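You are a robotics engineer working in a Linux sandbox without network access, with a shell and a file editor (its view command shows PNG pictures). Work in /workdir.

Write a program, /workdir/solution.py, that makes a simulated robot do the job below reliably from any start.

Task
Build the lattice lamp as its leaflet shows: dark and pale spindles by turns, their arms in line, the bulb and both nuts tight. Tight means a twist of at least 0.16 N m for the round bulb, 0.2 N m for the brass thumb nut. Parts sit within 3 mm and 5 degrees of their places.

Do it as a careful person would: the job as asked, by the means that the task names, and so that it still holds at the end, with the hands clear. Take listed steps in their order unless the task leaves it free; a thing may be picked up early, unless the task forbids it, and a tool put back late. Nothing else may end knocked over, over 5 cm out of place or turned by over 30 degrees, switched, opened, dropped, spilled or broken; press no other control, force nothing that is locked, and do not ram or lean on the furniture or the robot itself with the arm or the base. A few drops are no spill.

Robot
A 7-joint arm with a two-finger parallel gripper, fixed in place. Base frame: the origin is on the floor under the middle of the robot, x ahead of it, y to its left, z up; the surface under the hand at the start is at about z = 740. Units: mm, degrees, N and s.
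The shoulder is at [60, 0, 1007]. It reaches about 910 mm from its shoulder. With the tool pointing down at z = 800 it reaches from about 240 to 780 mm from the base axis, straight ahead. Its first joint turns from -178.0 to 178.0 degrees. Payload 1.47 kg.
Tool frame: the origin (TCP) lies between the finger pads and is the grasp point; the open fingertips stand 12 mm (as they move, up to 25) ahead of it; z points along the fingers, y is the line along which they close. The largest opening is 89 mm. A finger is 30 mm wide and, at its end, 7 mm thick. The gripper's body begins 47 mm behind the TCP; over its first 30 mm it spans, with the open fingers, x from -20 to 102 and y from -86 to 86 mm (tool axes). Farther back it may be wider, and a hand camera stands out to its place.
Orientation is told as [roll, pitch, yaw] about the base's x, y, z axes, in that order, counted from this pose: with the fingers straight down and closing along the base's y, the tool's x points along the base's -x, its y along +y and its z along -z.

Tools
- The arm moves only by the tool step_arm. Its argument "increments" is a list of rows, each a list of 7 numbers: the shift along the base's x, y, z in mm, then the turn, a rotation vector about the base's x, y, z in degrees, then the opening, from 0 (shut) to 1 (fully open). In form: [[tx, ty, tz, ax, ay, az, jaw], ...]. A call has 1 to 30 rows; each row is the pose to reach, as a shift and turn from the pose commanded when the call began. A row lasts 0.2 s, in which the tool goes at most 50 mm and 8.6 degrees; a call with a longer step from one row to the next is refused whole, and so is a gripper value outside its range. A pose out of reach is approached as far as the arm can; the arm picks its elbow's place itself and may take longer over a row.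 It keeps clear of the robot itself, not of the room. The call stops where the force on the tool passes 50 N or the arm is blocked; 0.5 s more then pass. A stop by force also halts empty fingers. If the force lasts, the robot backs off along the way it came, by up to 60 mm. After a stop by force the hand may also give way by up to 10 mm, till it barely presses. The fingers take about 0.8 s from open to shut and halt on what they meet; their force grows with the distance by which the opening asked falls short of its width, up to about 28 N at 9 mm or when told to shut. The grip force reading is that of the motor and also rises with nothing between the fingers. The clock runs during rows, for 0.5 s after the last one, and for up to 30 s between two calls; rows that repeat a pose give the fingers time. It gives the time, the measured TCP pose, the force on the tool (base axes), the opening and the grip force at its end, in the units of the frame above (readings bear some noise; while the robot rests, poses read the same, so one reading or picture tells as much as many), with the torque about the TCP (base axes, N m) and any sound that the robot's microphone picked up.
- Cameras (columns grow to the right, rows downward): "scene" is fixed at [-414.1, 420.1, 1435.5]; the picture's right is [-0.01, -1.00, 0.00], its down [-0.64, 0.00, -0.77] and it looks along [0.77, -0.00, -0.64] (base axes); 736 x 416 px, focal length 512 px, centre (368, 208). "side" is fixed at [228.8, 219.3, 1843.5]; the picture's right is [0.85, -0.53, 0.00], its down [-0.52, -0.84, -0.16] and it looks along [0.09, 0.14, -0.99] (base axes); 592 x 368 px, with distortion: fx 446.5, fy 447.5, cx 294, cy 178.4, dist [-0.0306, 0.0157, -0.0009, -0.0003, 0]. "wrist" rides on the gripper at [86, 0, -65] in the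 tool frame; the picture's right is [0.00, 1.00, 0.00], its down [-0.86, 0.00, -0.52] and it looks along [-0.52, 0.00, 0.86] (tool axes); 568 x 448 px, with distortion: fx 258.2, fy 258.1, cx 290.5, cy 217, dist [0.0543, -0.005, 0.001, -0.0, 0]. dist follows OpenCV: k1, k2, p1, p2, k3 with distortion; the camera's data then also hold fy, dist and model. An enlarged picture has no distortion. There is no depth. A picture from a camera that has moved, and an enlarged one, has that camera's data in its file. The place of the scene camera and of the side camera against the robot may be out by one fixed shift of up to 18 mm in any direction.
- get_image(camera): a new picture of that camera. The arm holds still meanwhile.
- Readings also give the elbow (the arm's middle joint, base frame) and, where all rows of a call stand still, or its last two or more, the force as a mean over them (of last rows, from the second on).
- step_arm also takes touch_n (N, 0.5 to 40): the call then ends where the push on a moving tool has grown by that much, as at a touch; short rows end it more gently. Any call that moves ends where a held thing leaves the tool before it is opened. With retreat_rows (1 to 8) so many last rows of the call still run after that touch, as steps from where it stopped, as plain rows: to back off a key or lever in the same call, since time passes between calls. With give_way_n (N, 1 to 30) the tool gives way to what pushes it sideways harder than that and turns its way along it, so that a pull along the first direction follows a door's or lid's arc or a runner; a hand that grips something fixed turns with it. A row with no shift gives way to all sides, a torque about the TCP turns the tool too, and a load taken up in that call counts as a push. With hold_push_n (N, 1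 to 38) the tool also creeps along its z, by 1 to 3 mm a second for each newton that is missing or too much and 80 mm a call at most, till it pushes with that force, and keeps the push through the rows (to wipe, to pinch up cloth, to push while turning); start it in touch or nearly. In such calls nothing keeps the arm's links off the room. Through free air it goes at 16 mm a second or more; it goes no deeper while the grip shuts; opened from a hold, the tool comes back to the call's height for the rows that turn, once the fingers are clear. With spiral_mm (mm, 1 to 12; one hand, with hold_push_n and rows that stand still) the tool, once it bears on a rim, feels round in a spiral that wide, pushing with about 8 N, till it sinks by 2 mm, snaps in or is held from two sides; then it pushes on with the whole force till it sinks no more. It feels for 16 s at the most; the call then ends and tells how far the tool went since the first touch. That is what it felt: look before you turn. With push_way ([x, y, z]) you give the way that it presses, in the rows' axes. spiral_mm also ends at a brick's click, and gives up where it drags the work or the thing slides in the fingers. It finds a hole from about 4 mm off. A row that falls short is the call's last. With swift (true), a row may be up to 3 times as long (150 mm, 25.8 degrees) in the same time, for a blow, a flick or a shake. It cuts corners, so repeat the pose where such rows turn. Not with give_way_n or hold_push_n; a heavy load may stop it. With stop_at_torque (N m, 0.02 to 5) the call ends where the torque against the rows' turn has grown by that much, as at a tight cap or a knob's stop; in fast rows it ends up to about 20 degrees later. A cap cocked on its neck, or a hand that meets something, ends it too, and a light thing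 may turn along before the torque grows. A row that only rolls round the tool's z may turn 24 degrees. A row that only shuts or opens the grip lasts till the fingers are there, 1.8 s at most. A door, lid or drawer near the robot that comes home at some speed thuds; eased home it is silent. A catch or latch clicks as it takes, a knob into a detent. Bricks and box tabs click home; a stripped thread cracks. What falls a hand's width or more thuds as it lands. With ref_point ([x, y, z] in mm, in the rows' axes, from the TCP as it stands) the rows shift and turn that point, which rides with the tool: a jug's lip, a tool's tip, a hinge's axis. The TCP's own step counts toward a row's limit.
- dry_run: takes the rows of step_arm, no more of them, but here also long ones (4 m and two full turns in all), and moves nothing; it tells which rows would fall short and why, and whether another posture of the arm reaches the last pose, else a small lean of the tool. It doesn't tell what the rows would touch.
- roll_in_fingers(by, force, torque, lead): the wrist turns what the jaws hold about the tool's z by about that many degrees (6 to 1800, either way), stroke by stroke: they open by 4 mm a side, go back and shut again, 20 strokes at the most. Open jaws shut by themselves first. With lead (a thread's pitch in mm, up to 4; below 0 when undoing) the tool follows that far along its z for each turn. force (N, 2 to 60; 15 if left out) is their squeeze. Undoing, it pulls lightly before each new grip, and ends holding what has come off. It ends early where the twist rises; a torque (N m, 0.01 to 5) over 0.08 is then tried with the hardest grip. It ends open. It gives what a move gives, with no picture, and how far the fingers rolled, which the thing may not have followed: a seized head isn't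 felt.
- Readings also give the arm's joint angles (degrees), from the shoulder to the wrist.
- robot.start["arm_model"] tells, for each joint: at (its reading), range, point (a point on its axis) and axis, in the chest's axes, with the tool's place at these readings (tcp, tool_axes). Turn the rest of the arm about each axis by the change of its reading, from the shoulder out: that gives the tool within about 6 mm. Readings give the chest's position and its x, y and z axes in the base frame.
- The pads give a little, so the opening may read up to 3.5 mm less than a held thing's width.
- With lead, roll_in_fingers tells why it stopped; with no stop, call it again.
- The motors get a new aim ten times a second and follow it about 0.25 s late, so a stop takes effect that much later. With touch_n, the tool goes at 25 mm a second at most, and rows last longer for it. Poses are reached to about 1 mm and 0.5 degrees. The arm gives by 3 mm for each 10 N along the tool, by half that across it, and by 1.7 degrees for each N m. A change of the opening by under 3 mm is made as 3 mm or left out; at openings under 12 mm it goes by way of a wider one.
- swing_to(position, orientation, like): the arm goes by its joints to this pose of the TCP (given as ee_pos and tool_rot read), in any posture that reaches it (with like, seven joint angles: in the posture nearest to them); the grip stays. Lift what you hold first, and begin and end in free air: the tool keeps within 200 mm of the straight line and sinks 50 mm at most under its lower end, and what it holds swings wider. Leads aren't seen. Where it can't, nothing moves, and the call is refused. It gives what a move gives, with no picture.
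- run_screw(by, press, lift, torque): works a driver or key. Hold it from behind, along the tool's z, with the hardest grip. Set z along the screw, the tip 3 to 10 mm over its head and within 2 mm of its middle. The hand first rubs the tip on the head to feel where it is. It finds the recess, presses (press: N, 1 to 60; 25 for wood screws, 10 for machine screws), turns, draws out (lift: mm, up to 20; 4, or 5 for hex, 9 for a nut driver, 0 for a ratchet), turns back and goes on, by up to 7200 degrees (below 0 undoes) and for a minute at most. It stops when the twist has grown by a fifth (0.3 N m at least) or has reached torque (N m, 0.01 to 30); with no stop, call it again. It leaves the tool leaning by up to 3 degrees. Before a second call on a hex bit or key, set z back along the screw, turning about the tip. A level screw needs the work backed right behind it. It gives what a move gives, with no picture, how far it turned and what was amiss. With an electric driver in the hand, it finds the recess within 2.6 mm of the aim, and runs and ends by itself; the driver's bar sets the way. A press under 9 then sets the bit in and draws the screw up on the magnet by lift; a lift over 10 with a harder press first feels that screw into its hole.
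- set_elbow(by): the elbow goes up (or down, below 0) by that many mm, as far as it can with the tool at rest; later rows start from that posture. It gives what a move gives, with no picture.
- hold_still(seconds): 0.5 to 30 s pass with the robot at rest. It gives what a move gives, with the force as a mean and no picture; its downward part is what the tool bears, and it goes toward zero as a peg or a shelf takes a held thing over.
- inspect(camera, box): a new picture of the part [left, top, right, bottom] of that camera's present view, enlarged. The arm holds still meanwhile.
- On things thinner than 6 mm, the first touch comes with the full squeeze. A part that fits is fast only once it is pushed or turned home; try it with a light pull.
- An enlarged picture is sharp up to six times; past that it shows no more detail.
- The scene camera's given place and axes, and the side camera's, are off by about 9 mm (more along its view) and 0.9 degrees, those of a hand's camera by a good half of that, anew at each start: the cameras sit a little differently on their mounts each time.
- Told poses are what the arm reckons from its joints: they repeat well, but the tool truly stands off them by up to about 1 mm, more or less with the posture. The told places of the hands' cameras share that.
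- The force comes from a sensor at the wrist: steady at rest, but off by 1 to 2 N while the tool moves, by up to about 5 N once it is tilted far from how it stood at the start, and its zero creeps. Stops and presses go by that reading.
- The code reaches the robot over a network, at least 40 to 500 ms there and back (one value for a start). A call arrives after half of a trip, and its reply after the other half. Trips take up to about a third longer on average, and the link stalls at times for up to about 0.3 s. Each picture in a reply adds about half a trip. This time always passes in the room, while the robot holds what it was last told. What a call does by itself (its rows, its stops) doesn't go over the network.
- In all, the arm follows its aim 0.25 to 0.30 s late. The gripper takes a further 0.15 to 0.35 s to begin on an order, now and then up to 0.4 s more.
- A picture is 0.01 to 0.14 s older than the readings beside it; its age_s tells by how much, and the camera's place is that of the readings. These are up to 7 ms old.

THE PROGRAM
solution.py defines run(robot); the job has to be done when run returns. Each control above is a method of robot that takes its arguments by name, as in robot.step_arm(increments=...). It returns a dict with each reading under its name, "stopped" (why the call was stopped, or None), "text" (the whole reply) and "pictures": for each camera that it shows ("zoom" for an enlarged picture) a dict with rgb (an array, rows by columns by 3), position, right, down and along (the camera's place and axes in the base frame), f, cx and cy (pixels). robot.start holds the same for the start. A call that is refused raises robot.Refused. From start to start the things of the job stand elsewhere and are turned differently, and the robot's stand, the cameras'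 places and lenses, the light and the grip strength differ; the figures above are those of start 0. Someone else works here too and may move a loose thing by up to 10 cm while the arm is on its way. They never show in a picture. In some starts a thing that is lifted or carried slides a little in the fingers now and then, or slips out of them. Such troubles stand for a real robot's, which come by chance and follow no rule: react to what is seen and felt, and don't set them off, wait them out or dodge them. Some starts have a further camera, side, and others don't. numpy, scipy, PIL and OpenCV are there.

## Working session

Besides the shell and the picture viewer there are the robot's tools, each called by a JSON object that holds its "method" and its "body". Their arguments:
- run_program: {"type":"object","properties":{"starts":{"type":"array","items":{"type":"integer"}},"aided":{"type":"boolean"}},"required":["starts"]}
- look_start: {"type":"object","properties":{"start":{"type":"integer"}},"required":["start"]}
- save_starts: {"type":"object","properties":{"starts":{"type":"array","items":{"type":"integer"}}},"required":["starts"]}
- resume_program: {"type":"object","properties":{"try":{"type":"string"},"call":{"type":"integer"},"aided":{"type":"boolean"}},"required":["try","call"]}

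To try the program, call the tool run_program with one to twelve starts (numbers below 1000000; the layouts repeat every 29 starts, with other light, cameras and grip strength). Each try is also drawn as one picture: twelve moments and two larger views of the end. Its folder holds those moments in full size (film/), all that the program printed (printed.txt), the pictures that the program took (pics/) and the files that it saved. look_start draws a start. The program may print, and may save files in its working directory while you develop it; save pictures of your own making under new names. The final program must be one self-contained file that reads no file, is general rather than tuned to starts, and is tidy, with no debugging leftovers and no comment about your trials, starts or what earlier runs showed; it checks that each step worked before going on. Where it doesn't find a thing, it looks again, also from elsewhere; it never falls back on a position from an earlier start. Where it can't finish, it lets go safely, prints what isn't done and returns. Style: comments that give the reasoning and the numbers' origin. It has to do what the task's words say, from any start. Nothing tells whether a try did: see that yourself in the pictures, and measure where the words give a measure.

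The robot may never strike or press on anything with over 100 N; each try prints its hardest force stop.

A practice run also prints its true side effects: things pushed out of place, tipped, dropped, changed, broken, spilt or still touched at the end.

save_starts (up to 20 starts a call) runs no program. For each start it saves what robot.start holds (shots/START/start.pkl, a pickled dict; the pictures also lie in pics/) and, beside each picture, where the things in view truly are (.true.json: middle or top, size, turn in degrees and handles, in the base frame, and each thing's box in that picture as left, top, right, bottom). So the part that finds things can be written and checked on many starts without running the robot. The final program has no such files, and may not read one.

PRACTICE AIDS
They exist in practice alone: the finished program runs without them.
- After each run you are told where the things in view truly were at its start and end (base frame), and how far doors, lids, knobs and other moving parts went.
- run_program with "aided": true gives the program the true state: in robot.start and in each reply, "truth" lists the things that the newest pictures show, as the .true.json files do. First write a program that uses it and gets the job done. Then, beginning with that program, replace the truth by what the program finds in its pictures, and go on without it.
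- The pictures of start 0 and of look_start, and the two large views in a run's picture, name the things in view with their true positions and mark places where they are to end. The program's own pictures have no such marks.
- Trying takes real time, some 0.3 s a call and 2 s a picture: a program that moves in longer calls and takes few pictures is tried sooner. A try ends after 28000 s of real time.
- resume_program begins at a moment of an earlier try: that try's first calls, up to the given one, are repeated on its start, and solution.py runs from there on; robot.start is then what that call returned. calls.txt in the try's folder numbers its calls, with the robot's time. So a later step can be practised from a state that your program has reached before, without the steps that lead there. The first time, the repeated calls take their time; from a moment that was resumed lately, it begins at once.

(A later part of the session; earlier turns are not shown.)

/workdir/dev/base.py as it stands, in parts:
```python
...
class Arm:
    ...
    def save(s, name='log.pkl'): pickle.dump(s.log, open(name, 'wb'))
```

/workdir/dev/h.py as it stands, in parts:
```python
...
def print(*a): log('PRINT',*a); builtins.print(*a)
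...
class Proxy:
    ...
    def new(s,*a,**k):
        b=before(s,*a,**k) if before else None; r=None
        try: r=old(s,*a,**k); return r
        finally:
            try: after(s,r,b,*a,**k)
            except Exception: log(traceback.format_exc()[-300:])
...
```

```bash
cd /workdir; cat src/60_plan.py
```

```text
# ---------------------------------------------------------------------------
# Choosing grips and ways.
# ---------------------------------------------------------------------------
class Hitch(Exception):
    """A step did not go as expected, at the hand or else at the given spot."""

    def __init__(self, text, spot=None):
        super().__init__(text)
        self.spot = spot


REGRASP = 4.    # the cost of standing a part up and taking it anew
CEILING = TABLE + 440.      # from here the held panel clears the finished lamp
SLANTS = np.linspace(-.6, .6, 31)
Plan = collections.namedtuple('Plan', 'cost thing grip source goal base final')
Way = collections.namedtuple('Way', 'cost legs')
Lever = collections.namedtuple('Lever', 'cost grip tools flat raised')


class Planner:
    """Rates tool poses by the arm's reach and the hand's room."""

    def __init__(self, arm, table):
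        self.arm, self.table = arm, table
        self.failures = collections.Counter()       # added costs of the grips that went wrong on a thing

    def costs(self, relief, tools, gap, rise):
        """For tool poses that are come to from so far above."""
        cost = np.maximum(self.arm.strain(tools), self.arm.strain(shift(z=rise) @ tools))
        fingers, body = hand_points(round(gap) - 2)
        wrist, forearm = self.arm.posture(tools)[:2]
        ball = np.vstack([circle(70., -20., 25.)[0], circle(45., -60., 25.)[0]])
        at_wrist = np.tile(np.eye(4), (len(tools), 1, 1))
        at_wrist[:, :3, 3] = wrist
        for poses, points, weight in ((tools, fingers, .5), (tools, body, 1.5), (at_wrist, ball, 1.5)):
            open_ = np.isfinite(cost)
            cost[open_] += weight * relief.crowding(poses[open_], points)
        return cost

    def turning(self, tools):
        """Of poses that are much alike, the one with the least turn from the hand's present pose wins."""
        return .06 * (3 - (tools[..., :3, :3] * self.arm.pose[:3, :3]).sum(axis=(-1, -2)))

    def rate(self, relief, kind, pose, options, rise, skews=(0.,)):
        """For each grip its least cost on a part at this pose, and the part's pose as the grip would have it.

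        That is one of its symmetric poses, or one that is a little skew: the pads square a loose part."""
        pivots = [shift(*grip.point) if kind == 'panel' else grip.tool @ shift(z=fingertip(grip.width)) for grip in options]
        holds = np.array([[pivot @ turn('x', skew) @ inverse(pivot) @ grip.tool for skew in skews]
                          for grip, pivot in zip(options, pivots)])
        tools = ((pose @ symmetries(kind))[:, None] @ holds[:, None]).reshape(len(options), -1, 4, 4)
        cost = self.costs(relief, tools.reshape(-1, 4, 4), max(grip.gap for grip in options), rise)
        cost = cost.reshape(len(options), -1) + np.where(tools[..., 2, 2] < -.2, 0., np.inf)
        cost += .5 * (np.degrees(np.arccos(np.clip(-tools[..., 2, 2], -1, 1))) / 50.) ** 2
        cost += self.turning(tools) + np.resize(np.abs(skews) / 2., cost.shape[1])
        return cost.min(axis=1), np.array([T[k] @ inverse(grip.tool) for T, k, grip in zip(tools, cost.argmin(axis=1), options)])

    def easiest(self, tools, gap, ends=None):
        """The index of the best one among these poses of the empty hand, if any has room.

        At their ends, where given, only the hand's body needs room: the fingers may reach in under a rail."""
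        relief, tools = Relief(self.table.things), np.array(tools)
        cost = self.costs(relief, tools, gap, 0.) + self.turning(tools)
        if ends:
            cost += relief.crowding(ends, hand_points(0)[1]) + self.arm.strain(np.array(ends))
        return cost.argmin() if np.isfinite(cost.min()) else None

    def has_room(self, thing, tool, gap):
        relief = Relief(self.table.others(thing))
        return all(relief.room([tool], points)[0] > 0 for points in hand_points(round(gap) - 4))

    def detour(self, thing, spot):
        """The arm works best at 470 mm from its first joint."""
        return abs(np.linalg.norm((spot - self.arm.shoulder)[:2]) - 470) + .3 * np.linalg.norm(spot - thing.centre)

    def open_spots(self, thing, relief, radius):
        """Points of the table that are bare for so far round and away from its edge."""
        spots = grid(700., 35.) + [*self.arm.shoulder[:2], TABLE]
        spots = spots[self.table.on_top(spots) > thing.shape.radius + 40]
        disc = np.vstack([circle(r, 9., 12.)[0] for r in spaced(0., radius, 12.)])
        return list(spots[relief.room([shift(*p) for p in spots], disc) >= 15])

    def stations(self, thing, relief, bare=False):
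        """Places where a part can be stood up and taken anew, each with a cost, its base and a list of poses."""
        table, holes = self.table, []
        if 'spindle' in thing.kind:
            holes = [(rack, apply(rack.pose, [x, 0, 20 - TENON])) for rack in table.all('rack') for x in RACK_HOLES]
        elif thing.kind == 'bulb':
            holes = [(holder, apply(holder.pose, [0, 0, HOLDER_FLOOR])) for holder in table.all('holder')]
        elif thing.kind == 'panel' and not bare:
            return [(0., stand, [stand.pose @ shift(z=STAND_FLOOR)]) for stand in table.all('stand')]
        holes = [(base, p) for base, p in holes if not bare
                 and all(other.shape.distance(apply(inverse(other.pose), p + 18 * UP)) > 12 for other in table.others(thing, base))]
        spots = [(None, p) for p in self.open_spots(thing, relief, min(thing.shape.solids[0].half[0], 25.) + 25)]

        def fitting(base, p):
            if thing.kind == 'bulb' and not base:
                return [shift(*p) @ attitude for attitude in resting('bulb')[1][::2]]
            if thing.kind == 'nut' and thing.lean > 45:
                # The fingers can't turn a lying nut upright on the table; within 50 degrees of that it falls onto its foot.
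                lean = 36. if thing.lean < 110 else 85.
                return [shift(*p + 13. * np.sin(np.radians(lean)) * UP) @ turn('z', yaw) @ turn('y', lean)
                        for yaw in range(0, 360, 30)]
            turns = range(0, 180, 15) if len(symmetries(thing.kind)) < 24 else (0,)
            poses = np.array([shift(*p) @ turn('z', yaw) for yaw in turns])
            if thing.shape.radius > 100:
                poses = poses[relief.room(shift(z=9.) @ poses, thing.shape.skin) >= 15]
            return list(poses)

        # On the bare table a spindle stands on a tenon 7 mm across and the bulb only lies, so holes go first.
        found = []
        for extra, places in ((0., holes), (4. * thing.kind.endswith(('spindle', 'bulb')), spots)):
            stations = ((extra, base, fitting(base, p)) for base, p in sorted(places, key=lambda place: self.detour(thing, place[1])))
            found += itertools.islice((station for station in stations if station[2]), 3)
        return found

    def plan(self, thing, goal, base, rise, begun=None):
        """The best way to get the thing to the goal: at once, or else first to a station.

        A grip that is begun is kept against what one step of margin can cost."""
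        relief = Relief(self.table.others(thing))
        options = grips(thing.kind)
        own = np.array([grip.cost + self.failures[thing, grip] - 2.5 * (grip is begun) for grip in options])
        # A panel far out is only reached by a hand that leans across it.  That tips its stand, so it is held inexactly.
        skews = np.arange(-30., 31., 5.) if thing.kind == 'panel' else (0., 5., -5.)
        take, sources = self.rate(relief, thing.kind, thing.pose, options, 50., skews)
        tipped = (thing.kind == 'panel') & (sources[:, 2, 2] < np.cos(np.radians(5.)))
        put, goals = np.full(len(options), np.inf), np.zeros_like(sources)
        final = np.flatnonzero([grip.final for grip in options])
        put[final], goals[final] = self.rate(relief, thing.kind, goal, [options[k] for k in final], rise)
        direct = np.where(tipped, np.inf, own + take + put)
        k = direct.argmin()
        best = Plan(direct[k], thing, options[k], sources[k], goals[k], base, True)
        first, second = (np.argsort(own + cost)[:count] for cost, count in ((take, 10), (put, 4)))
        least = REGRASP + (own + take).min() + (own + put).min()
        for extra, station, poses in self.stations(thing, relief, thing.kind == 'panel') if least < best.cost else ():
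            for pose in poses if least + extra < best.cost else ():
                via, places = self.rate(relief, thing.kind, pose, [options[k] for k in np.r_[first, second]], 50.)
                down, on = (own + take)[first] + via[:len(first)], (own + put)[second] + via[len(first):]
                onward = (own + put).min() if thing.kind == 'nut' and thing.lean > 45 else on.min()
                cost, k = REGRASP + extra + down.min() + onward, first[down.argmin()]
                if cost < best.cost:
                    best = Plan(cost, thing, options[k], sources[k], places[down.argmin()], station, False)
        return best

    def rescue(self, thing, relief, begun=None):
        """The best way to lift a fallen part out of a corner and lay it in the open."""
        best = Plan(np.inf, thing, *[None] * 4, False)
        for options in rough_grips(thing.kind):
            cost, sources = self.rate(relief, thing.kind, thing.pose, options, 50.)
            cost += [grip.cost + self.failures[thing, grip] - 2.5 * (grip is begun) for grip in options]
            k = cost.argmin()
            best = best._replace(cost=cost[k], grip=options[k], source=sources[k]) if cost[k] < best.cost else best
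        return best

    def stroke(self, thing):
        """A plan with no grip: the poses of the shut fingertips between which they draw a fallen part out of a corner."""
        best = Plan(np.inf, thing, *[None] * 4, False)
        if thing.upright and thing.pose[2, 3] > TABLE + 3.:     # it stands in something
            return best
        others, skin, fingers = self.table.others(thing), apply(thing.pose, thing.shape.skin), hand_points(0)[0]
        leans = [turn('z', side) @ turn('y', lean) @ hand_pose((0, 0, 0), heading)
                 for side in range(0, 360, 30) for lean in (10, 25, 40, 55) for heading in range(0, 360, 45)]
        leans = np.array([shift(*-min(apply(T, fingers[fingers[:, 2] > fingertip(0.) - 1.]), key=lambda p: p[2])) @ T for T in leans])
        tops = [max(skin[np.linalg.norm((skin - mark)[:, :2], axis=1) < 4.], key=lambda p: p[2])
                for mark in apply(thing.pose, np.outer([1., .5, 1.5], thing.shape.centre))]
        relief, tools = Relief(others), np.vstack([shift(*top) @ leans for top in tops])
        start = self.costs(relief, tools, 2., 30.) + 2 * (1 + tools[:, 2, 2]) + (np.arange(len(tools)) >= len(leans))
        tools, start = tools[start.argsort()[:100]], np.sort(start)[:100]
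        for way in np.vstack([circle(30., 0., 12.)[0], circle(50., 0., 20.)[0]]):
            path = skin + np.linspace(0, 1, 5)[1:, None, None] * way
            blocked = sum((other.shape.distance(apply(inverse(other.pose), path.reshape(-1, 3))) < -1.).mean() for other in others
                          if np.linalg.norm(other.centre - thing.centre) < other.shape.radius + thing.shape.radius + 50.)
            cost = start + 40. * blocked + sum(self.costs(relief, shift(*share * way) @ tools, 2., 30.) for share in (.5, 1.)) / 2
            there = Thing(thing.kind, shift(*way) @ thing.pose)
            if cost.min() < best.cost and self.table.on_top(there.centre[None]) > 40.:
                cost += min(self.rescue(there, relief).cost, 10.)
                if cost.min() < best.cost:
                    best = best._replace(cost=cost.min(), source=tools[cost.argmin()], goal=shift(*way) @ tools[cost.argmin()])
        return best

    def backing(self, panel, hinge, ends):
        """How far a flat panel slides until its edge at the hinge bears on something, and the slant that it then has."""
        walls = {}
        for thing in self.table.others(panel):
            x, y, z = apply(inverse(hinge) @ thing.pose, thing.shape.skin).T
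            ahead = (x < 5.) & (z < 6.) & (y > ends[0]) & (y < ends[1])
            if ahead.any():     # friction holds a push that passes within 15 mm of a corner
                walls[thing] = (-x[ahead] - np.outer(SLANTS, y[ahead] - np.clip(y[ahead], -15., 15.))).min(axis=1)
        gaps = np.min(list(walls.values()) + [np.full(len(SLANTS), np.inf)], axis=0)
        k = (gaps - 3. * np.abs(SLANTS)).argmax()
        frail = any(gap[k] < gaps[k] + 25. for thing, gap in walls.items() if thing.kind == 'leaflet' or thing.shape.radius < 45)
        return np.inf if frail else gaps[k], abs(SLANTS[k])

    def levers(self, panel, pose, grip):
        """Ways to raise a fallen panel about the grip's hinge until it leans between the fingers."""
        side = np.sign(pose[2, 1])
        lying = pose @ grip.hinge @ turn('x', -90. * side)       # z is the normal of its upper face
        hinge = shift(*lying[:2, 3], TABLE) @ turn('z', bearing(lying[:3, 0]))
        edge = apply(inverse(hinge) @ lying, [grip.reach, 0., -1.5])[[0, 2]]

        def raised(shove):
            return hinge @ shift(-shove) @ turn('y', -60.) @ inverse(lying) @ pose

        def at(slope, reach, shove, lean, out, depth):
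            """The point that lies so far out from the fingers' middle and behind their tips, on an arc about the hinge."""
            return (hinge @ shift(-shove) @ turn('y', -slope) @ shift(reach) @ turn('y', slope + lean)
                    @ shift(-out, 0., fingertip(grip.gap) - depth) @ hand_pose((0, 0, 0), heading))

        heading = 90. * np.sign((inverse(hinge) @ raised(0.) @ grip.tool)[1, 0])
        if edge[1] > 6. or lying[2, 3] > TABLE + 8.:
            # The lower finger reaches under the raised edge and goes deeper as it lifts.
            slope, reach = bearing(edge), np.linalg.norm(edge)
            for lean, depth in itertools.product((25., 35., 50.), (13., 7.)):
                tools = [at(slope, reach, -depth * np.sin(np.radians(lean)) - 6., lean, grip.gap / 2, depth)]
                tools += [at(slope + t * (60. - slope), reach + t * (grip.reach - reach - 8.), 2., lean + t * (30. - lean),
                             grip.gap / 2, depth) for t in np.linspace(0, 1, 7)]
                cost = (lying[2, 3] - TABLE) / 10. + 14. / depth + 25. / lean
                yield Lever(cost, grip, tools + [raised(2.) @ grip.tool], False, raised(2.))
            return
        # No finger gets under a flat panel.  The leading fingertip shoves it against something and lifts its edge by
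        # friction; when it is steep, that tip draws back and lets it fall onto the other finger.
        gap, slant = self.backing(panel, hinge, np.sort(side * grip.ends))
        if gap < 250.:
            tip = (-grip.gap / 2 - 7., 0.)
            tools = [at(0., grip.reach, shove, -4., *tip) for shove in (-6., gap + 3.)]
            if gap > 20. or slant > .08:
                yield Lever(6. + gap / 40. + 8. * slant, grip, tools, True, None)
                return
            tools += [at(slope, grip.reach - slope / 78., gap + 3. + min(slope, 45.) / 3., np.interp(slope, (0, 78), (-4, 47)), *tip)
                      for slope in np.arange(6., 79., 6.)]
            tools += [at(78., grip.reach + 9., gap + 18., 47., *tip), raised(gap + 18.) @ grip.tool]
            yield Lever(2., grip, tools, True, raised(gap + 18.))

    def lever(self, panel):
        """The best way to take up a fallen panel, if there is one."""
        relief, middle, rated = Relief(self.table.others(panel)), shift(*panel.shape.centre), []
        for flip, grip in itertools.product([np.eye(4)] + [turn(axis, 180.) for axis in 'xyz'], EDGE_GRIPS):
            for lever in self.levers(panel, panel.pose @ middle @ flip @ inverse(middle), grip):
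                costs = self.costs(relief, shift(z=4. * lever.flat) @ np.array(lever.tools), grip.gap, 20.)
                rated.append(lever._replace(cost=lever.cost + grip.cost + self.failures[panel, grip] + costs.max()))
        return min((lever for lever in rated if np.isfinite(lever.cost)), key=lambda lever: lever.cost, default=None)

    def lay_out(self, thing, in_hand, gap):
        """A tool pose for laying the held part on the open table, where it has room to roll; the hand may lean less than now."""
        relief, tool = Relief(self.table.others(thing)), thing.pose @ inverse(in_hand)
        righting = np.r_[0, 0, 0, unit(np.cross(tool[:3, 2], -UP)) * np.radians(angle_between(tool[:3, 2], -UP))]
        lowest = np.vstack([apply(in_hand, thing.shape.skin), hand_points(round(gap))[0] + [0, 0, 2.5]])     # the tips stay clear
        tools, shares = [], np.repeat([0., .3, .6, 1.], 12)
        for share, yaw in zip(shares, itertools.cycle(range(0, 360, 30))):
            T = turn('z', yaw) @ twist(share * righting) @ shift(*-thing.centre) @ tool
            tools.append(shift(z=-apply(T, lowest)[:, 2].min()) @ T)
        for radius in thing.shape.radius + np.array([55., 35., 15.]):
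            for spot in sorted(self.open_spots(thing, relief, radius), key=lambda spot: self.detour(thing, spot))[:12]:
                there = shift(*spot) @ tools
                cost = self.costs(relief, shift(z=8.) @ there, gap, 50.) + self.turning(there) + shares
                if cost.min() < 6.:
                    return there[cost.argmin()]
        raise Hitch('there is no room to lay the part down')

    def aside(self, thing, grip):
        """The best way to stand the held part down."""
        relief, plans = Relief(self.table.others(thing)), []
        for extra, station, poses in self.stations(thing, relief):
            for pose in poses:
                cost, goal = self.rate(relief, thing.kind, pose, [grip], 50.)
                plans.append(Plan(extra + cost[0], thing, grip, None, goal[0], station, False))
        return min(plans, key=lambda plan: plan.cost, default=None)

    def footing(self, panel, holds):
        """A pose on the bare table in which the panel can be held by each of these grips."""
        relief = Relief(self.table.others(panel))
        poses = np.array([pose @ flip for _, _, station in self.stations(panel, relief, True)
                          for pose in station for flip in symmetries('panel')])
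        cost = sum(self.costs(relief, poses @ grip.tool, grip.gap, 50.) for grip in holds)
        return poses[(cost + self.turning(poses @ holds[0].tool)).argmin()]

    def vantages(self, spot, distance, count):
        """Tool poses from which the camera looks down at a spot on a slant, from sides far apart."""
        sides = np.arange(0., 360., 15.)
        eyes = [shift(*spot) @ turn('z', side) @ turn('y', slant) @ shift(z=distance) @ turn('x', 180.) @ turn('z', roll)
                for side in sides for slant in (45., 35.) for roll in range(0, 360, 30)]
        tools = np.array(eyes) @ inverse(self.arm.camera.mount)
        cost = self.costs(Relief(self.table.things), tools, FULL_OPENING, 0.) + 2 * (1 + tools[:, 2, 2])
        cost += np.maximum(self.arm.shoulder[0] - 100. - tools[:, 0, 3], 0.) / 20.      # behind itself the robot may block the arm
        cost, tools = cost.reshape(len(sides), -1), tools.reshape(len(sides), -1, 4, 4)
        chosen, least = [], cost.min(axis=1)
        while len(chosen) < count and np.isfinite(least.min()):
            chosen.append(least.argmin())
            apart = np.abs(wrap(sides - sides[chosen[-1]]))
            least = least + np.where(apart < 20, np.inf, 60. / np.maximum(apart, 1.))
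        outward = bearing(spot - self.arm.shoulder)
        return [tools[k, cost[k].argmin()] for k in sorted(chosen, key=lambda k: (sides[k] - outward) % 360)]

    def within_reach(self, poses):
        """The poses, drawn toward the first joint where they are too far out."""
        poses = np.array(poses)
        for _ in range(80):
            far = self.arm.posture(poses)[2] > SPAN
            poses[far, :2, 3] -= 3. * unit(poses[far, :2, 3] - self.arm.shoulder[:2])
        return list(poses)

    def way(self, target, held=None):
        """Legs from here to the target; each lists its poses, and whether the way to them is narrow."""
        arm, relief = self.arm, Relief(self.table.others(held))
        points = np.vstack(hand_points(round(arm.opening)))
        if held:
            points = np.vstack([points, thinned(apply(inverse(arm.pose) @ held.pose, held.shape.skin), 4.)])

        def at(height, pose):
            return pose if height is None else shift(z=height - pose[2, 3]) @ pose

        def rated(start, *legs):
            legs = [self.within_reach(leg) for leg in legs[:-1]] + [self.within_reach(legs[-1])[:-1] + legs[-1][-1:]]
            poses = [start] + sum(legs, [])
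            rows = [np.minimum(relief.crowding(arm.line(p, q, 11.), points), 6.) for p, q in zip(poses, poses[1:])]
            narrow = (row.max() > 1. for row in rows)
            return Way(sum((row + 2. * row ** 3).sum() for row in rows), [list(zip(leg, narrow)) for leg in legs])

        def overhead(end):
            """Up, round the first joint and down; a longer way clears any small part that may have been moved into it."""
            far = np.linalg.norm((end - arm.pose)[:2, 3]) > 60.
            floor = far * (TABLE + 100. - min((points @ T[2, :3]).min() for T in (arm.pose, end)))
            ways, level = [], max(arm.pose[2, 3], end[2, 3], floor)
            direct = [None] * bool(min(arm.pose[2, 3], end[2, 3]) > floor)
            for height in direct + list(np.arange(level, max(level + 1, CEILING), 20.)):
                a, b = at(height, arm.pose), at(height, end)
                cost, legs = rated(arm.pose, arm.line(arm.pose, a), arm.arc(a, b), arm.line(b, end))
                ways.append(Way(cost + .1 * len(ways), legs))
                if cost < .1:
                    break
            return min(ways, key=lambda way: way.cost)

        def low():
            """The lower and slower a part is carried, the less far it bounces and rolls should it slip."""
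            poses = np.array([arm.pose] + arm.arc(arm.pose, target, 20.))
            heights = TABLE + 100. - (points @ poses[:, 2, :3].T).min(axis=0)
            heights[[0, -1]] = np.maximum(heights, poses[:, 2, 3])[[0, -1]]
            for _ in range(20):
                heights += 15. * (relief.room(list(map(at, heights, poses)), points) < relief.MARGINS[-1])
            apart = np.abs(np.subtract.outer(*[np.arange(len(poses))] * 2))
            poses = list(map(at, (heights - 30. * np.maximum(apart - 1, 0)).max(axis=1), poses))
            return rated(arm.pose, arm.line(arm.pose, poses[0]), poses[1:], arm.line(poses[-1], target))

        best = overhead(target)
        if held and held.kind != 'panel' and np.linalg.norm((target - arm.pose)[:2, 3]) > 60.:
            way = low()
            best = way if way.cost < best.cost + 2. else best
        if best.cost < 12. or arm.posture(at(CEILING, target))[2] < SPAN:
            return best.legs
        # The arm can't reach high enough to come straight down, and is least exact when stretched out.
        # So a level stretch from one side is tried.
        best = best._replace(cost=best.cost + 5.)
        gates = [at(height, target @ turn('z', angle) @ shift(230.) @ turn('z', -angle))
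                 for height in np.arange(target[2, 3], CEILING, 30.) for angle in range(0, 360, 30)]
        endings = [(rated(gate, arm.line(gate, at(gate[2, 3], target)), arm.line(at(gate[2, 3], target), target)), gate)
                   for gate in gates if arm.posture(gate)[2] < SPAN]
        for ending, gate in sorted(endings, key=lambda pair: pair[0].cost)[:3]:
            approach = overhead(gate)
            best = min(best, Way(approach.cost + ending.cost, approach.legs + ending.legs), key=lambda way: way.cost)
        return best.legs
```

```bash
cd /workdir; cat src/50_arm.py; sed -n 1,165p src/45_grips.py | grep -n -A28 'EdgeGrip' | head -70
```

```text
# ---------------------------------------------------------------------------
# Moving the arm.
# ---------------------------------------------------------------------------
TOOL_DOWN = turn('y', 180.)     # the pose that told orientations are counted from
FULL_OPENING = 89.
SPAN = 646.     # from shoulder to wrist, with the elbow still bent by 10 degrees


class Arm:
    """The robot's controls in terms of tool poses."""

    def __init__(self, robot):
        self.robot = robot
        self.jaw, self.elbow_roll = 1., 0.
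        self.note(robot.start)
        self.aim, self.free_force = self.pose, np.zeros(3)
        model = robot.start['arm_model']
        self.shoulder = np.array(robot.start['chest position']) + model['point'][0]
        self.camera = Camera(robot.start['pictures']['wrist'], self.pose)

    def note(self, reply):
        self.reply = reply
        self.pose = shift(*reply['ee_pos'])
        self.pose[:3, :3] = Rotation.from_euler('xyz', reply['tool_rot'], degrees=True).as_matrix()
        self.pose = self.pose @ TOOL_DOWN
        self.opening = reply['gripper_width']
        self.force, self.torque = np.array(reply['wrist_force']), np.array(reply['ft_torque'])
        self.joints = np.array(reply['joint angles'])
        return reply['stopped']

    def rest(self):
        """Let the arm settle, which takes it longer than a call lasts, and read where it is.

        Rows count from the pose last commanded, which the joints' steps of 0.1 degrees miss by up to
        0.5 mm.  So that aim is kept track of, and drawn only part of the way to each reading."""
        self.note(self.robot.hold_still(seconds=.5))
        miss = untwist(inverse(self.aim) @ self.pose)
        if np.linalg.norm(self.force - self.free_force) < 4:
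            self.aim = self.aim @ twist(miss * (.4 if np.linalg.norm(miss[:3]) < 1.3 else .8))

    def view(self, picture):
        return View(picture, self.pose, self.opening, self.camera)

    def wide(self):
        self.rest()
        return self.view(self.robot.get_image(camera='wrist')['pictures']['wrist'])

    def zoom(self, points, margin=12.):
        """An enlarged picture of the points and so many mm around them."""
        self.rest()
        camera = self.camera
        local = apply(inverse(self.pose @ camera.mount @ camera.error), points)
        scale = camera.f / np.maximum(local[:, 2:], 20.)
        uv = camera.middle + scale * local[:, :2]
        low, high = np.clip([(uv - scale * margin).min(axis=0), (uv + scale * margin).max(axis=0)], 0, camera.size)
        size = camera.size * np.clip(((high - low) / camera.size).max(), .2, 1.)
        corner = np.clip((low + high - size) / 2, 0, camera.size - size)
        box = [int(v) for v in np.r_[corner, corner + size]]
        return self.view(self.robot.inspect(camera='wrist', box=box)['pictures']['zoom'])

    def posture(self, T):
        """Wrist point, forearm direction, distance from the shoulder, wrist bend and roll, elbow up.

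        From the arm's model: upper arm 298, forearm 351 with its axis 12.7 degrees off the line
        to the elbow, and a wrist that lies 247 behind the TCP and 76 beside the tool's axis."""
        z, x = T[..., :3, 2], T[..., :3, 0]
        wrist = knuckle = T[..., :3, 3] - 247 * z
        for _ in range(5):
            line = wrist - self.shoulder
            span = np.linalg.norm(line, axis=-1)
            corner = np.arccos(np.clip((span ** 2 + 351 ** 2 - 298 ** 2) / (2 * 351 * span), -1, 1))
            pitch = (np.arcsin(line[..., 2] / span) - corner - np.radians(12.7))[..., None]
            forearm = np.cos(pitch) * unit(line * [1, 1, 0]) + np.sin(pitch) * UP
            cos = (forearm * z).sum(axis=-1)
            outward = np.cross(z, unit(np.cross(UP, line)))
            across = forearm - cos[..., None] * z
            forward = (across * outward).sum(axis=-1)
            # As the wrist straightens and bends back, the arm keeps to the plane of shoulder and tool.
            beside = unit(across + np.maximum(.4 - forward, 0.)[..., None] * outward)
            wrist = knuckle - 76 * beside
        roll = np.arctan2((np.cross(beside, x) * z).sum(axis=-1), (beside * x).sum(axis=-1))
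        return wrist, forearm, span, np.degrees(np.arctan2(forward, cos)), np.degrees(roll)

    def strain(self, T):
        """A cost for each pose that grows toward the arm's limits and is endless beyond them."""
        wrist, forearm, span, bend, roll = self.posture(T)
        sideways = np.degrees(np.arcsin(np.clip((T[..., :3, 2] * unit(np.cross(UP, forearm))).sum(axis=-1), -1, 1)))
        near = np.minimum(*(np.linalg.norm((P - self.shoulder)[..., :2], axis=-1) for P in (wrist, T[..., :3, 3])))
        # Each limit with the stretch before it over which the cost rises to 1.
        limits = [(span, SPAN, 28.), (np.abs(roll), 181., 35.), (-bend, 10., 45.), (bend, 135., 20.),
                  (np.abs(sideways), 80., 45.), (-near, -170., 70.)]
        return sum(np.where(value < limit, np.maximum(1 - (limit - value) / stretch, 0.), np.inf)
                   for value, limit, stretch in limits)

    def polar(self, T):
        """A pose as bearing and distance from the first joint, height, the tool's lean (2) and its roll."""
        line = T[:3, 3] - self.shoulder
        R = turn('z', -bearing(line))[:3, :3] @ T[:3, :3]
        axis = np.cross(-UP, R[:, 2])
        lean = unit(axis) * angle_between(-UP, R[:, 2])
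        upright = Rotation.from_rotvec(-lean, degrees=True).as_matrix() @ R
        return np.array([bearing(line), np.hypot(*line[:2]), T[2, 3], lean[0], lean[1], -bearing(upright[:, 0])])

    def from_polar(self, v):
        lean = twist(np.r_[0, 0, 0, np.radians(v[3:5]), 0])
        return (shift(*self.shoulder[:2], v[2]) @ turn('z', v[0]) @ shift(v[1]) @ lean
                @ turn('z', -v[5]) @ turn('x', 180.))

    def arc(self, start, end, mm=42.):
        """Poses round the first joint; the roll takes the way that the last joint allows."""
        a, b = self.polar(start), self.polar(end)
        a[5] = self.joints[6] + wrap(a[5] - self.joints[6])
        roll = self.posture(end)[4]
        b[5] = roll + wrap(b[5] - roll)
        fine = [self.from_polar(a + t * (b - a)) for t in np.linspace(0, 1, 9)]
        count = 8 * max(self.steps(p, q, mm, 7.5) for p, q in zip(fine, fine[1:]))
        return [self.from_polar(a + t * (b - a)) for t in np.linspace(0, 1, int(count) + 2)[1:]]

    @staticmethod
    def steps(start, end, mm, degrees):
        change = untwist(inverse(start) @ end)
        return max(np.linalg.norm(change[:3]) / mm, np.degrees(np.linalg.norm(change[3:])) / degrees)

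    def line(self, start, end, mm=35.):
        count = int(self.steps(start, end, mm, min(7.5, mm / 3))) + 1
        spin = untwist(inverse(start) @ end) * [0, 0, 0, 1, 1, 1]
        return [shift(*t * (end[:3, 3] - start[:3, 3])) @ start @ twist(t * spin)
                for t in np.linspace(0, 1, count + 1)[1:]]

    def rows(self, poses, origin):
        return [[float(v) for v in np.r_[T[:3, 3] - origin[:3, 3],
                                         np.degrees(untwist(T @ inverse(origin))[3:]), self.jaw]] for T in poses]

    def command(self, control, **arguments):
        """Run one of the controls that choose their own way; tells why it stopped."""
        stopped = self.note(getattr(self.robot, control)(**arguments))
        self.aim = self.pose
        return stopped

    def follow(self, poses, **options):
        """Go through the poses; tells why the arm stopped, if it did."""
        while poses:
            behind = self.steps(self.aim, poses[0], 49., 8.4)       # in rows; more than one where the last call fell short
            if behind > 8:
                return 'the arm fell short of its way'
            if behind > 1:
                poses = self.line(self.aim, poses[0]) + poses[1:]
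            # A call's turn is kept under half a turn, where rotation vectors flip.
            count = 1
            while count < min(len(poses), 30) and self.steps(self.aim, poses[count], 1e9, 150.) < 1:
                count += 1
            stopped = self.note(self.robot.step_arm(increments=self.rows(poses[:count], self.aim), **options))
            lost = stopped or 'hold_push_n' in options or self.steps(poses[count - 1], self.pose, 10., 4.) > 1
            self.aim = self.pose if lost else poses[count - 1]
            if stopped:
                return stopped
            poses = poses[count:]
        return None

    def glide(self, target, mm=35., **options):
        return self.follow(self.line(self.aim, target, mm), **options)

    def raise_elbow(self):
        """The arm's model holds with the elbow on top; it drifts from there on long ways."""
        roll = self.joints[2]
        if 20 < abs(roll) < 160 and abs(roll - self.elbow_roll) > 15 and abs(self.joints[1]) > 12:
            self.command('set_elbow', by=200)
            self.elbow_roll = self.joints[2]

    def untwist_shoulder(self):
        """Swing to the same tool pose with the third joint back at its middle; needs free air."""
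        like = [bearing(self.pose[:3, 3] - self.shoulder), 0., 0., self.joints[3], 0., *self.joints[5:]]
        with contextlib.suppress(self.robot.Refused):       # then the arm works on as it is
            self.command('swing_to', position=self.reply['ee_pos'], orientation=self.reply['tool_rot'],
                         like=[float(angle) for angle in like])

    def set_opening(self, width):
        self.jaw = float(np.clip(width / FULL_OPENING, 0., 1.))
        return self.follow([self.aim])
36:class EdgeGrip(Grip):
37-    """A deep grip on a fallen panel.  The pose 'hinge' lies on the opposite edge, with x toward the fingers."""
38-    rough = True
39-
40-    def __init__(self, quarter, offset):
41-        middle, across = shift(*SHAPES['panel'].centre) @ turn('y', -90. * quarter), SHAPES['panel'].solids[0].half[[0, 2]]
42-        self.reach, half = 2 * across[quarter % 2], across[1 - quarter % 2]
43-        self.hinge, self.ends = middle @ shift(-self.reach / 2, 0., offset), np.array([-half, half]) - offset
44-        # On a short edge the hand leans so that it can stand the panel on a long one.
45-        super().__init__(apply(self.hinge, [self.reach - 20., 0, 0]), 3., 20., 55. * (1 - quarter), cost=abs(offset) / 30, final=False)
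46-        self.gap = 36.
47-
48-
49:EDGE_GRIPS = [EdgeGrip(1, offset) for offset in range(-60, 61, 30)] + [EdgeGrip(quarter, offset * (1 - quarter))
50-                                                                       for quarter in (0, 2) for offset in (0, 30)]
51-
52-
53-def fitting_grips(kind, found):
54-    """Those of the grips in which only the pads touch the part."""
55-    return [grip for grip in found if SHAPES[kind].distance(apply(grip.tool, hand_points(0)[1])).min() > 5.
56-            and not (grip.rough and SHAPES[kind].distance(apply(grip.tool, hand_points(round(grip.width))[0])).min() < -.8)]
57-
58-
59-@functools.lru_cache(None)
60-def rough_grips(kind):
61-    """Lists of grips of about one width each: across any bulge from any side, by a long part's ends, and across a nut's rims."""
62-    bulges = {'post': (23.6, (31, 49, 60)), 'spindle': (16.6, (59, 69)), 'nut': (26., (7,)), 'bulb': (44.8, (BULB_WAIST,))}
63-    if kind.split()[-1] not in bulges:
64-        return []
65-    (width, heights), length, armed = bulges[kind.split()[-1]], 2 * SHAPES[kind].centre[2], 'spindle' in kind
66-    found = [[RoughGrip((0, 0, height), width, tilt, heading, aside) for height in heights for tilt in range(-180, 180, 15)
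67-              for heading in (range(30, 151, 15) if armed else [0]) for aside in (-11, 0, 11)]]
68-    if armed or kind == 'post':
69-        found.append([RoughGrip((0, 0, length / 2), length, tilt, 0., aside, 90.)
70-                      for tilt in (range(-60, 61, 15) if armed else [0]) for aside in (-11, -5, 0, 5, 11)])
71-    if kind == 'nut':
72-        chords = ((0., 7.5, 28.7, 25.), (-1.4, 9.2, 27.4, 42.), (-4.3, 12.3, 28.7, 59.), (0., 12.3, 24.7, 90.))
73-        found.append([RoughGrip((0, side * y, z), across, tilt, 0., 0., side * skew)
74-                      for y, z, across, skew in chords for side in (1, -1) for tilt in range(-180, 180, 15)])
75-    return [fitting_grips(kind, options) for options in found]
76-
77-
```

```bash
cd /workdir; ls runs/047_start1/v | grep l.jpg; ls runs/047_start23/v | grep jpg; ls runs/047_start1/ck; cat dev/h.py | head -90
```

```text
148l.jpg
150l.jpg
152l.jpg
198l.jpg
200l.jpg
201l.jpg
245l.jpg
247l.jpg
248l.jpg
292l.jpg
294l.jpg
296l.jpg
298l.jpg
300l.jpg
302l.jpg
350l.jpg
352l.jpg
354l.jpg
356l.jpg
358l.jpg
360l.jpg
105s.jpg
111.jpg
138.jpg
145l.jpg
147l.jpg
149l.jpg
151s.jpg
64.jpg
83.jpg
89.jpg
93.jpg
104.pkl
126.pkl
154.pkl
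177.pkl
203.pkl
226.pkl
250.pkl
272.pkl
306.pkl
328.pkl
364.pkl
70.pkl


# ---- development harness ----
import pickle, time, builtins, os, traceback
from PIL import Image
np.set_printoptions(suppress=True,precision=2,linewidth=170)
_log=open('log.txt','w')
def log(*a): builtins.print(*a,file=_log,flush=True)
def print(*a): log('PRINT',*a); builtins.print(*a)
def show(T): return np.r_[T[:3,3].round(1), Rotation.from_matrix(T[:3,:3]).as_euler('xyz',degrees=True).round(1)].tolist()
def diff(A,B):
    "B against A: shift of the origin and turn, base axes"
    return np.r_[(B[:3,3]-A[:3,3]).round(1),np.degrees(untwist(B@inverse(A))[3:]).round(1)].tolist()
class Proxy:
    def __init__(s,robot,n=0): s.r=robot; s.n=n; s.start=robot.start; s.Refused=robot.Refused; s.truth=None
    def __getattr__(s,name):
        def call(**k):
            r=getattr(s.r,name)(**k); s.n+=1
            if r.get('truth'): s.truth=r['truth']
            if name not in ('get_image','inspect','hold_still'):
                o={a:b for a,b in k.items() if a!='increments'}
                inc=k.get('increments'); d=f"{len(inc)}x{np.round(inc[-1],1).tolist()}" if inc else ''
                if name=='dry_run': log(f'  #{s.n} dry',r['text'][:200]); return r
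                st=(r['stopped'] or '').replace('the force on the tool changed by as much as was asked','TOUCH')
                log(f"  #{s.n} {name if name!='step_arm' else ''}{d}{o or ''} -> {r['ee_pos']} F{r['wrist_force']} T{r['ft_torque']} w{r['gripper_width']} {'j'+str(np.round(r['joint angles']).astype(int).tolist()) if len(k.get('increments',()))>8 else ''} {st[:170]}".replace(', ',',').replace('.0,',',').replace('.0]',']'))
                t=r['text']
                if name in('roll_in_fingers',) or 'sound' in t or 'spiral_mm' in k: log('    TEXT',' | '.join(l for l in t.split('\n') if not l.startswith(('ee_pos','tool_rot','wrist_f','ft_t','gripper_w','grip_f','joint a','elbow','chest','time','joints allow','mean f'))))
            return r
        return call
def overlay(view,things,others=()):
    im=(255*(view.rgb/255.)**.7).astype('uint8')
    for t in things:
        X,n=view.outline(t.shape,t.pose,[o for o in others if o is not t])
        for u in view.project(X)[0]: cv2.circle(im,(int(round(u[0])),int(round(u[1]))),0,(0,255,255),-1)
    return im
def state(w):
    return dict(n=w.robot.n,things=[(t.kind,t.pose.copy(),t.place) for t in w.table.things],outline=w.table.outline,error=w.arm.camera.error,mount=w.arm.camera.mount,tone=w.arm.camera.table_tone,jaw=w.arm.jaw,aim=w.arm.aim,
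        held=w.table.things.index(w.held) if w.held else None,in_hand=w.in_hand,grip=grips(w.held.kind).index(w.grip) if w.held and not w.grip.rough else None,extra={k:v for k,v in vars(w).items() if isinstance(v,(int,float,str,np.ndarray,set))})
def checkpoint(w,name=''):
    os.makedirs('ck',exist_ok=True); d=state(w); d['start']=w.start0; pickle.dump(d,open(f'ck/{w.robot.n}.pkl','wb')); log('CHECKPOINT',w.robot.n,name,'t',w.arm.reply['time'])
_W=[]
def _view(s,picture,_old=Arm.view):
    v=_old(s,picture)
    if _W:
        w=_W[0]; w.track(); os.makedirs('v',exist_ok=True); v.n=w.robot.n
        pic=dict(picture); pic['rgb']=cv2.imencode('.png',np.ascontiguousarray(picture['rgb'][...,:3]))[1]
        pickle.dump(dict(state(w),pic=pic,tool=s.pose,opening=s.opening,truth=w.robot.truth),open(f'v/{v.n}.pkl','wb'))
    return v
Arm.view=_view
_M=[]
def _match(thing,views,others,_old=match):
    r=_old(thing,views,others)
    if _W and views and hasattr(views[-1],'n') and not _W[0].__dict__.get('quiet'):
        v=views[-1]; v.drawn=getattr(v,'drawn',{}); v.drawn[thing.kind,tuple((thing.centre/30).round())]=Thing(thing.kind,thing.pose.copy(),thing.shape); _M.append((v,thing.kind,r,thing.pose.copy()))
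    return r
match=_match
def flush():
    for v in {id(m[0]):m[0] for m in _M}.values(): Image.fromarray(overlay(v,v.drawn.values())).save(f'v/{v.n}.jpg',quality=92)
    out=list(_M); _M.clear(); return out
def true_error(w,kind,pose):
    c=apply(pose,SHAPES[kind].centre); T=[q for q in (w.robot.truth or []) if q.get('name','').replace('bored ','')==kind and 'centre' in q]
    if not T: return ''
    q=min(T,key=lambda q:np.linalg.norm(q['centre']-c)); lean=angle_between(pose[:3,2],UP)
    return f"TRUE {(q['centre']-c).round(1).tolist()} tilt {min(q.get('tilt',0),180-q.get('tilt',0))} vs {min(lean,180-lean):.1f}"+(f" yaw {(q['yaw']-bearing(pose[:3,0])+90)%180-90:.1f}" if kind!='post' else '')
def sc(m): return f'{m[2][0]:.2f}/{m[2][1]}'
def wrapm(cls,name,after,before=None):
    if not hasattr(cls,name): return
    old=getattr(cls,name)
    def new(s,*a,**k):
        b=before(s,*a,**k) if before else None; r=None
        try: r=old(s,*a,**k); return r
        finally:
            try: after(s,r,b,*a,**k)
            except Exception: log(traceback.format_exc()[-300:])
    setattr(cls,name,new)
def _look(w,r,b,t,*a):
    m=flush(); log('look',m[-1][0].n,t.kind,sc(m[-1]),diff(b,t.pose),true_error(w,t.kind,t.pose))
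wrapm(Worker,'look',_look,lambda w,t,*a:t.pose.copy())
def _take(w,r,b,p,*a):
    m=flush(); log('take',m and m[-1][0].n,m and sc(m[-1]),m and diff(b,m[-1][3]),m and true_error(w,p.thing.kind,m[-1][3]),'w',w.arm.opening)
wrapm(Worker,'take',_take,lambda w,p,*a:p.thing.pose.copy())
def _lih(w,r,b,v,*a):
    m=flush(); t=w.held; log('in hand',v.n,' '.join(sc(x) for x in m),diff(m[0][3],m[-1][3]),'ACCEPTED' if np.abs(b-w.in_hand).max()>1e-6 else '',true_error(w,t.kind,m[0][3]))
wrapm(Worker,'look_in_hand',_lih,lambda w,*a:w.in_hand.copy())
def _lap(w,r,b,v):
    t=w.held; match(t,[v],w.table.others(t)); m=flush(); log('along panel',v.n,sc(m[-1]),'change in panel axes',show(inverse(b)@w.in_hand))
wrapm(Worker,'look_along_panel',_lap,lambda w,*a:w.in_hand.copy())
def _refit(tb,r,b,base,*a):
    flush(); log('refit',base.kind,f'{r[0]:.2f}/{r[1]}',diff(b,base.pose))
wrapm(Table,'refit',_refit,lambda tb,base,*a:base.pose.copy())
```

```bash
cd /workdir; grep -n "scene\|'side'" src/*.py; grep -n -A10 "^def side" dev/h.py; sed -n 90,140p dev/h.py | cut -c1-260; python3 - <<'E'
from PIL import Image
import glob
fs=[f'runs/047_start1/v/{n}l.jpg' for n in (292,294,296,298,300,302)]
ims=[Image.open(f) for f in fs]
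w,h=ims[0].size; print(w,h)
M=Image.new('RGB',(3*w,2*h))
for i,im in enumerate(ims): M.paste(im,(i%3*w,i//3*h))
M.save('v/m.png')
E
awk '/CHECKPOINT 272/,/CHECKPOINT 306/' runs/047_start1/log.txt | cut -c1-230
```

```text
src/70_work.py:44:        scene = robot.start['pictures']['scene']        # the fixed camera is aimed at the work
src/70_work.py:45:        eye, along = np.array(scene['position']), np.array(scene['along'])
142:def side(w,p,h=70,cam='scene',name=None):
143-    sc=w.start0['pictures'][cam]; c=np.array(p)-sc['position']; d=c@sc['along']; u=sc['cx']+sc['f']*(c@sc['right'])/d; v=sc['cy']+sc['f']*(c@sc['down'])/d; r=sc['f']*h/d; H,W=sc['rgb'].shape[:2]
144-    pic=w.robot.inspect(camera=cam,box=[max(0,u-r*1.3),max(0,v-r),min(W,u+r*1.3),min(H,v+r)])['pictures']['zoom']
145-    os.makedirs('v',exist_ok=True); Image.fromarray((255*(pic['rgb'][...,:3]/255.)**.7).astype('uint8')).save(f'v/{w.robot.n}s.jpg',quality=92)
wrapm(Table,'refit',_refit,lambda tb,base,*a:base.pose.copy())
wrapm(Worker,'lower',lambda w,r,b,goal,*a:log('lowered',((w.arm.pose@w.in_hand)[:3,3]-goal[:3,3]).round(1).tolist(),'calls',w.robot.n-b),lambda w,*a:w.robot.n)
def _verify(w,r,b,t,*a):
    m=flush(); T=twin(t.kind,m[-1][3],b); log('judge',m[-1][0].n,t.name,r,sc(m[-1]),diff(b@shift(*SHAPES[t.kind].centre),T@shift(*SHAPES[t.kind].centre)),true_error(w,t.kind,m[-1][3]))
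wrapm(Builder,'sight',lambda w,r,b,p,v:p.kind=='panel' and log('sight panel',r and show(inverse(w.goal(p)[1])@r.pose)))
def _fit(thing,views,others,st,slacks=(3., 2., 1.2, .7, .4, .3),_old=fit):
    _old(thing,views,others,st,slacks)
    if _W and getattr(_W[0],'lining',None) is not None and 'spindle' in thing.kind: thing.te=true_error(_W[0],thing.kind,thing.pose).split(' ')[-1]; _W[0].lining.append(thing); match(thing,views,others)
fit=_fit
def _lined(w,r,b):
    flush(); P=w.table.plinth.pose
    for k in range(0,len(w.lining),10): log('arms',' '.join(f"{wrap(2*(bearing(t.pose[:3,0])-bearing(P[:3,0])))/2:.1f}({t.te})" for t in w.lining[k:k+10]))
    w.lining=None
wrapm(Builder,'line_up_arms',_lined,lambda w:setattr(w,'lining',[]))
wrapm(Builder,'push_flat',lambda w,r,b,t,y:log('PUSHED FLAT',t.place,round(y,1)))
wrapm(Builder,'start_thread',lambda w,r,b:log('STARTED THREAD'))
wrapm(Builder,'judge',_verify,lambda w,t,*a:w.goal(t)[1].copy())
def _confirm(w,r,b,t,V):
    if len(V)>2: m=flush(); log('confirm',t.kind,sc(m[-1]),show(t.pose))
wrapm(Worker,'confirm',_confirm)
def _plan(w,p,b,place,things,*a):
    if p and not p.grip: log(f'plan {place.name} STROKE cost {p.cost:.1f}',show(p.source),(p.goal-p.source)[:3,3].round().tolist())
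    elif p: log(f'plan {place.name} cost {p.cost:.1f} tilt {p.grip.tilt} final {p.final} take',show(p.source@p.grip.tool),'put',show(p.goal@p.grip.tool) if p.goal is not None else 'ROUGH',f'{time.process_time()-b:.1f}s')
wrapm(Builder,'plan',_plan,lambda *a:time.process_time())
def _quiet(tb,*a):
    _W[0].quiet=True; return list(tb.things),time.process_time()
def _rec(tb,r,b,*a):
    w=_W[0]; w.quiet=False; log(f'recognise {time.process_time()-b[1]:.0f}s missing',{k:tb.missing(k) for k in KIT if tb.missing(k)},'gone',[t.kind for t in b[0] if t not in tb.things])
    for t in tb.things:
        if t not in b[0]: log('  +' if len(b[0])<3 else '+',t.kind,f'{getattr(t,"sc",0):.2f}/{getattr(t,"ed",0):.2f}',t.centre.round().tolist(),'lean',round(t.lean),true_error(w,t.kind,t.pose))
    log('  rejected',[(t.kind,round(float(t.sc),2),t.centre.round().tolist()) for t in sorted((t for t in tb.rejected if not any(overlap(t,o) for o in tb.things)),key=lambda t:-t.sc)[:3]])
wrapm(Table,'recognise',_rec,_quiet)
def _trials(s,*a,_old=Table.trials):
    for q,e,t in _old(s,*a): t.sc=q; t.ed=e; yield q,e,t
Table.trials=_trials
def _fallen(s,*a,_old=Table.fallen):
    for q,e,t in _old(s,*a): t.sc=q; t.ed=-e; yield q,e,t
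Table.fallen=_fallen
wrapm(Worker,'rake',lambda w,r,b,p:log('PRINT RAKED',p.thing.kind,p.thing.centre.round().tolist(),'lean',round(p.thing.lean),'by',(p.goal-p.source)[:3,3].round().tolist()))
wrapm(Worker,'lay_down',lambda w,r,b:log('PRINT LAID DOWN',show(w.arm.pose)))
wrapm(Builder,'install',lambda w,r,b,p:None,lambda w,p:checkpoint(w,'BUILD '+p.name))
wrapm(Builder,'recover',lambda w,r,b,*a:None,lambda w,p,*a:(checkpoint(w,'RECOVER '+p.name),side(w,w.arm.pose[:3,3]-[0,0,40],110),log('TRUTH',[(q['name'][-7:],q['centre'],q['tilt']) for q in w.robot.truth or [] if np.linalg.norm(np.array(q['centre'])-w.arm.pos
def begin(robot,ck=None):
    if ck is None:
        w=Builder(Proxy(robot)); w.start0={k:v for k,v in robot.start.items()}
    else:
        d=pickle.load(open(f'/workdir/runs/{ck[0]}/ck/{ck[1]}.pkl','rb')); p=Proxy(robot,d['n']); p.start=d['start']; w=Builder(p); w.start0=d['start']
        vars(w).update(d['extra']); w.arm.note(robot.start); w.arm.jaw=d['jaw']; w.arm.aim=d.get('aim',w.arm.pose); w.arm.camera.error=d['error']; w.arm.camera.table_tone=d['tone']; w.table.outline=d['outline']
        for k,T,b in d['things']: t=Thing(k,T); t.place=b; w.table.things.append(t)
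        w.table.plinth=w.table.things[0]; w.held=None if d['held'] is None else w.table.things[d['held']]; w.in_hand=d['in_hand']
        if w.held: w.grip=grips(w.held.kind)[d['grip']]
568 447
CHECKPOINT 272 BUILD panel t 509.8
  #273 4x[-9.1,2.2,112.1,0.2,-0.1,-0.1,1] -> [722.9,-169.8,1079.9] F[0.4,0.3,0.4] T[-0.05,0.04,-0.01] w88.3  
  #274 1x[0,0,0,0,0,0,1] -> [722.9,-169.9,1080] F[0.7,0.2,0.2] T[-0.03,0.09,0.01] w88.3  
  #275 20x[-19.4,179.3,-122.3,-23.6,-6.2,146.3,1] -> [703.4,8.2,957.6] F[0.7,0,0.1] T[0.01,0.07,-0.01] w88.3 j[-19,39,34,69,-24,77,-84] 
  #276 1x[-2.2,8.5,-6.1,-1,0.8,7.3,1] -> [700.6,17.8,951.4] F[0.6,0,0.4] T[0.02,0.06,-0.01] w88.3  
  #277 set_elbow{'by': 200} -> [700.7,17.9,952] F[0.8,-0.3,0.4] T[0.06,0.08,-0.01] w88.3  
  #280 20x[-51.8,-75.3,-11.1,12.2,-6.3,-145.7,1] -> [648.8,-57.8,940.1] F[0.5,-0.3,0.5] T[0.05,0.06,-0.02] w88.3 j[-8,19,2,98,1,55,34] 
  #281 17x[-50.4,-53.6,-9.2,23.8,1.2,-122,1] -> [598.9,-111.2,931.3] F[1,0.1,0.4] T[-0.02,0.13,0] w88.3 j[-1,9,-13,116,13,44,142] 
  #284 9x[102.7,-59.8,20.3,-7.4,7.4,59.7,1] -> [701.9,-170.3,951.2] F[0.7,-0.3,0.3] T[0.04,0.05,0.02] w88.3 j[-13,43,-6,58,8,80,86] 
confirm panel 0.75/980 [715.1, -150.5, 740.7, 90.0, -0.3, 170.9]
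LEVER cost 4.5 flat True  [-60.0, 0.0, 130.0] panel [715.1, -150.5, 740.7, 90.0, -0.3, 170.9] corners [0.2, 0.1, 1.2, 1.1] tools [651.2, -169.8, 765.9, 176.0, 0.0, -9.1] [671.2, -45.3, 856.0, -150.0, 0.0, -9.1]
  #287 1x[0,0,0,0,0,0,0.4] -> [701.8,-170.7,951.7] F[0.7,0,0.3] T[0.01,0.07,0.01] w36.4  
  #288 13x[-50.3,1,-145.7,-6.1,1.3,96,0.4] -> [650.9,-169.8,805.5] F[0.6,-0.2,0.6] T[0.04,0.07,0] w36.4 j[-22,38,8,91,-12,51,2] 
  #289 7x[0,0,-34,-0,0,-0,0.4]{'touch_n': 5.0} -> [651.3,-170.4,771.8] F[0.5,0,0.3] T[0.01,0.05,0] w36.4  
  #290 11x[0,0,-10,0,0,0,0.4]{'touch_n': 3.0} -> [651.5,-170.5,766.7] F[0.8,-0.3,0.9] T[0.05,0.09,0.01] w36.4 j[-21,42,8,91,-12,47,2] stopped in row 8: TOUCH; the commanded pose now lies on the row's line,as far along as the tool 
  #291 3x[0.6,6.3,4.7,1.3,-0.1,-0,0.4]{'touch_n': 25.0} -> [652.3,-163,771.1] F[0.6,-0.3,0.3] T[0.05,0.06,0] w36.4  
  #293 5x[0.6,3.7,23,6.5,-1,-0,0.4]{'touch_n': 25.0} -> [652.4,-160,794.6] F[0.7,0.1,0.3] T[0,0.07,0.02] w36.4  
  #295 12x[4.5,28,48.5,15.5,-2.5,0,0.4]{'touch_n': 25.0} -> [656.9,-132.2,843.5] F[0.5,0,0.5] T[-0.01,0.04,0.02] w36.4 j[-35,39,21,87,8,59,-13] 
  #297 14x[8.8,54.8,35.2,18.1,-2.9,-0,0.4]{'touch_n': 25.0} -> [665.6,-77.4,878.5] F[0.7,0.3,0.2] T[-0.04,0.06,0.06] w36.4 j[-40,41,28,85,22,65,-19] 
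  #299 14x[5.1,31.8,5.8,4.5,-0.7,-0,0.4]{'touch_n': 25.0} -> [671.1,-45.6,884] F[0.9,0.4,0.7] T[-0.1,0.08,0.08] w36.4 j[-40,41,30,86,26,64,-19] 
  #301 8x[0.1,0.5,-27.1,-12.2,2,-0,0.4]{'touch_n': 25.0} -> [671.2,-45.4,857.3] F[1,0.1,0.7] T[-0.04,0.1,0.06] w36.4  
  #303 1x[0,0,0,0,0,0,0] -> [671.1,-45.3,856.9] F[0.6,0.3,0.6] T[-0.07,0.07,0.05] w0.0  
  #305 7x[0,0,50,0,0,0,0]{'touch_n': 12.0} -> [670.4,-45.2,906.9] F[0.6,0.3,0.4] T[-0.05,0.05,0.04] w0.0  
LEVERED False 0.0
PRINT panel: the part slipped out
CHECKPOINT 306 RECOVER panel t 595.2
```

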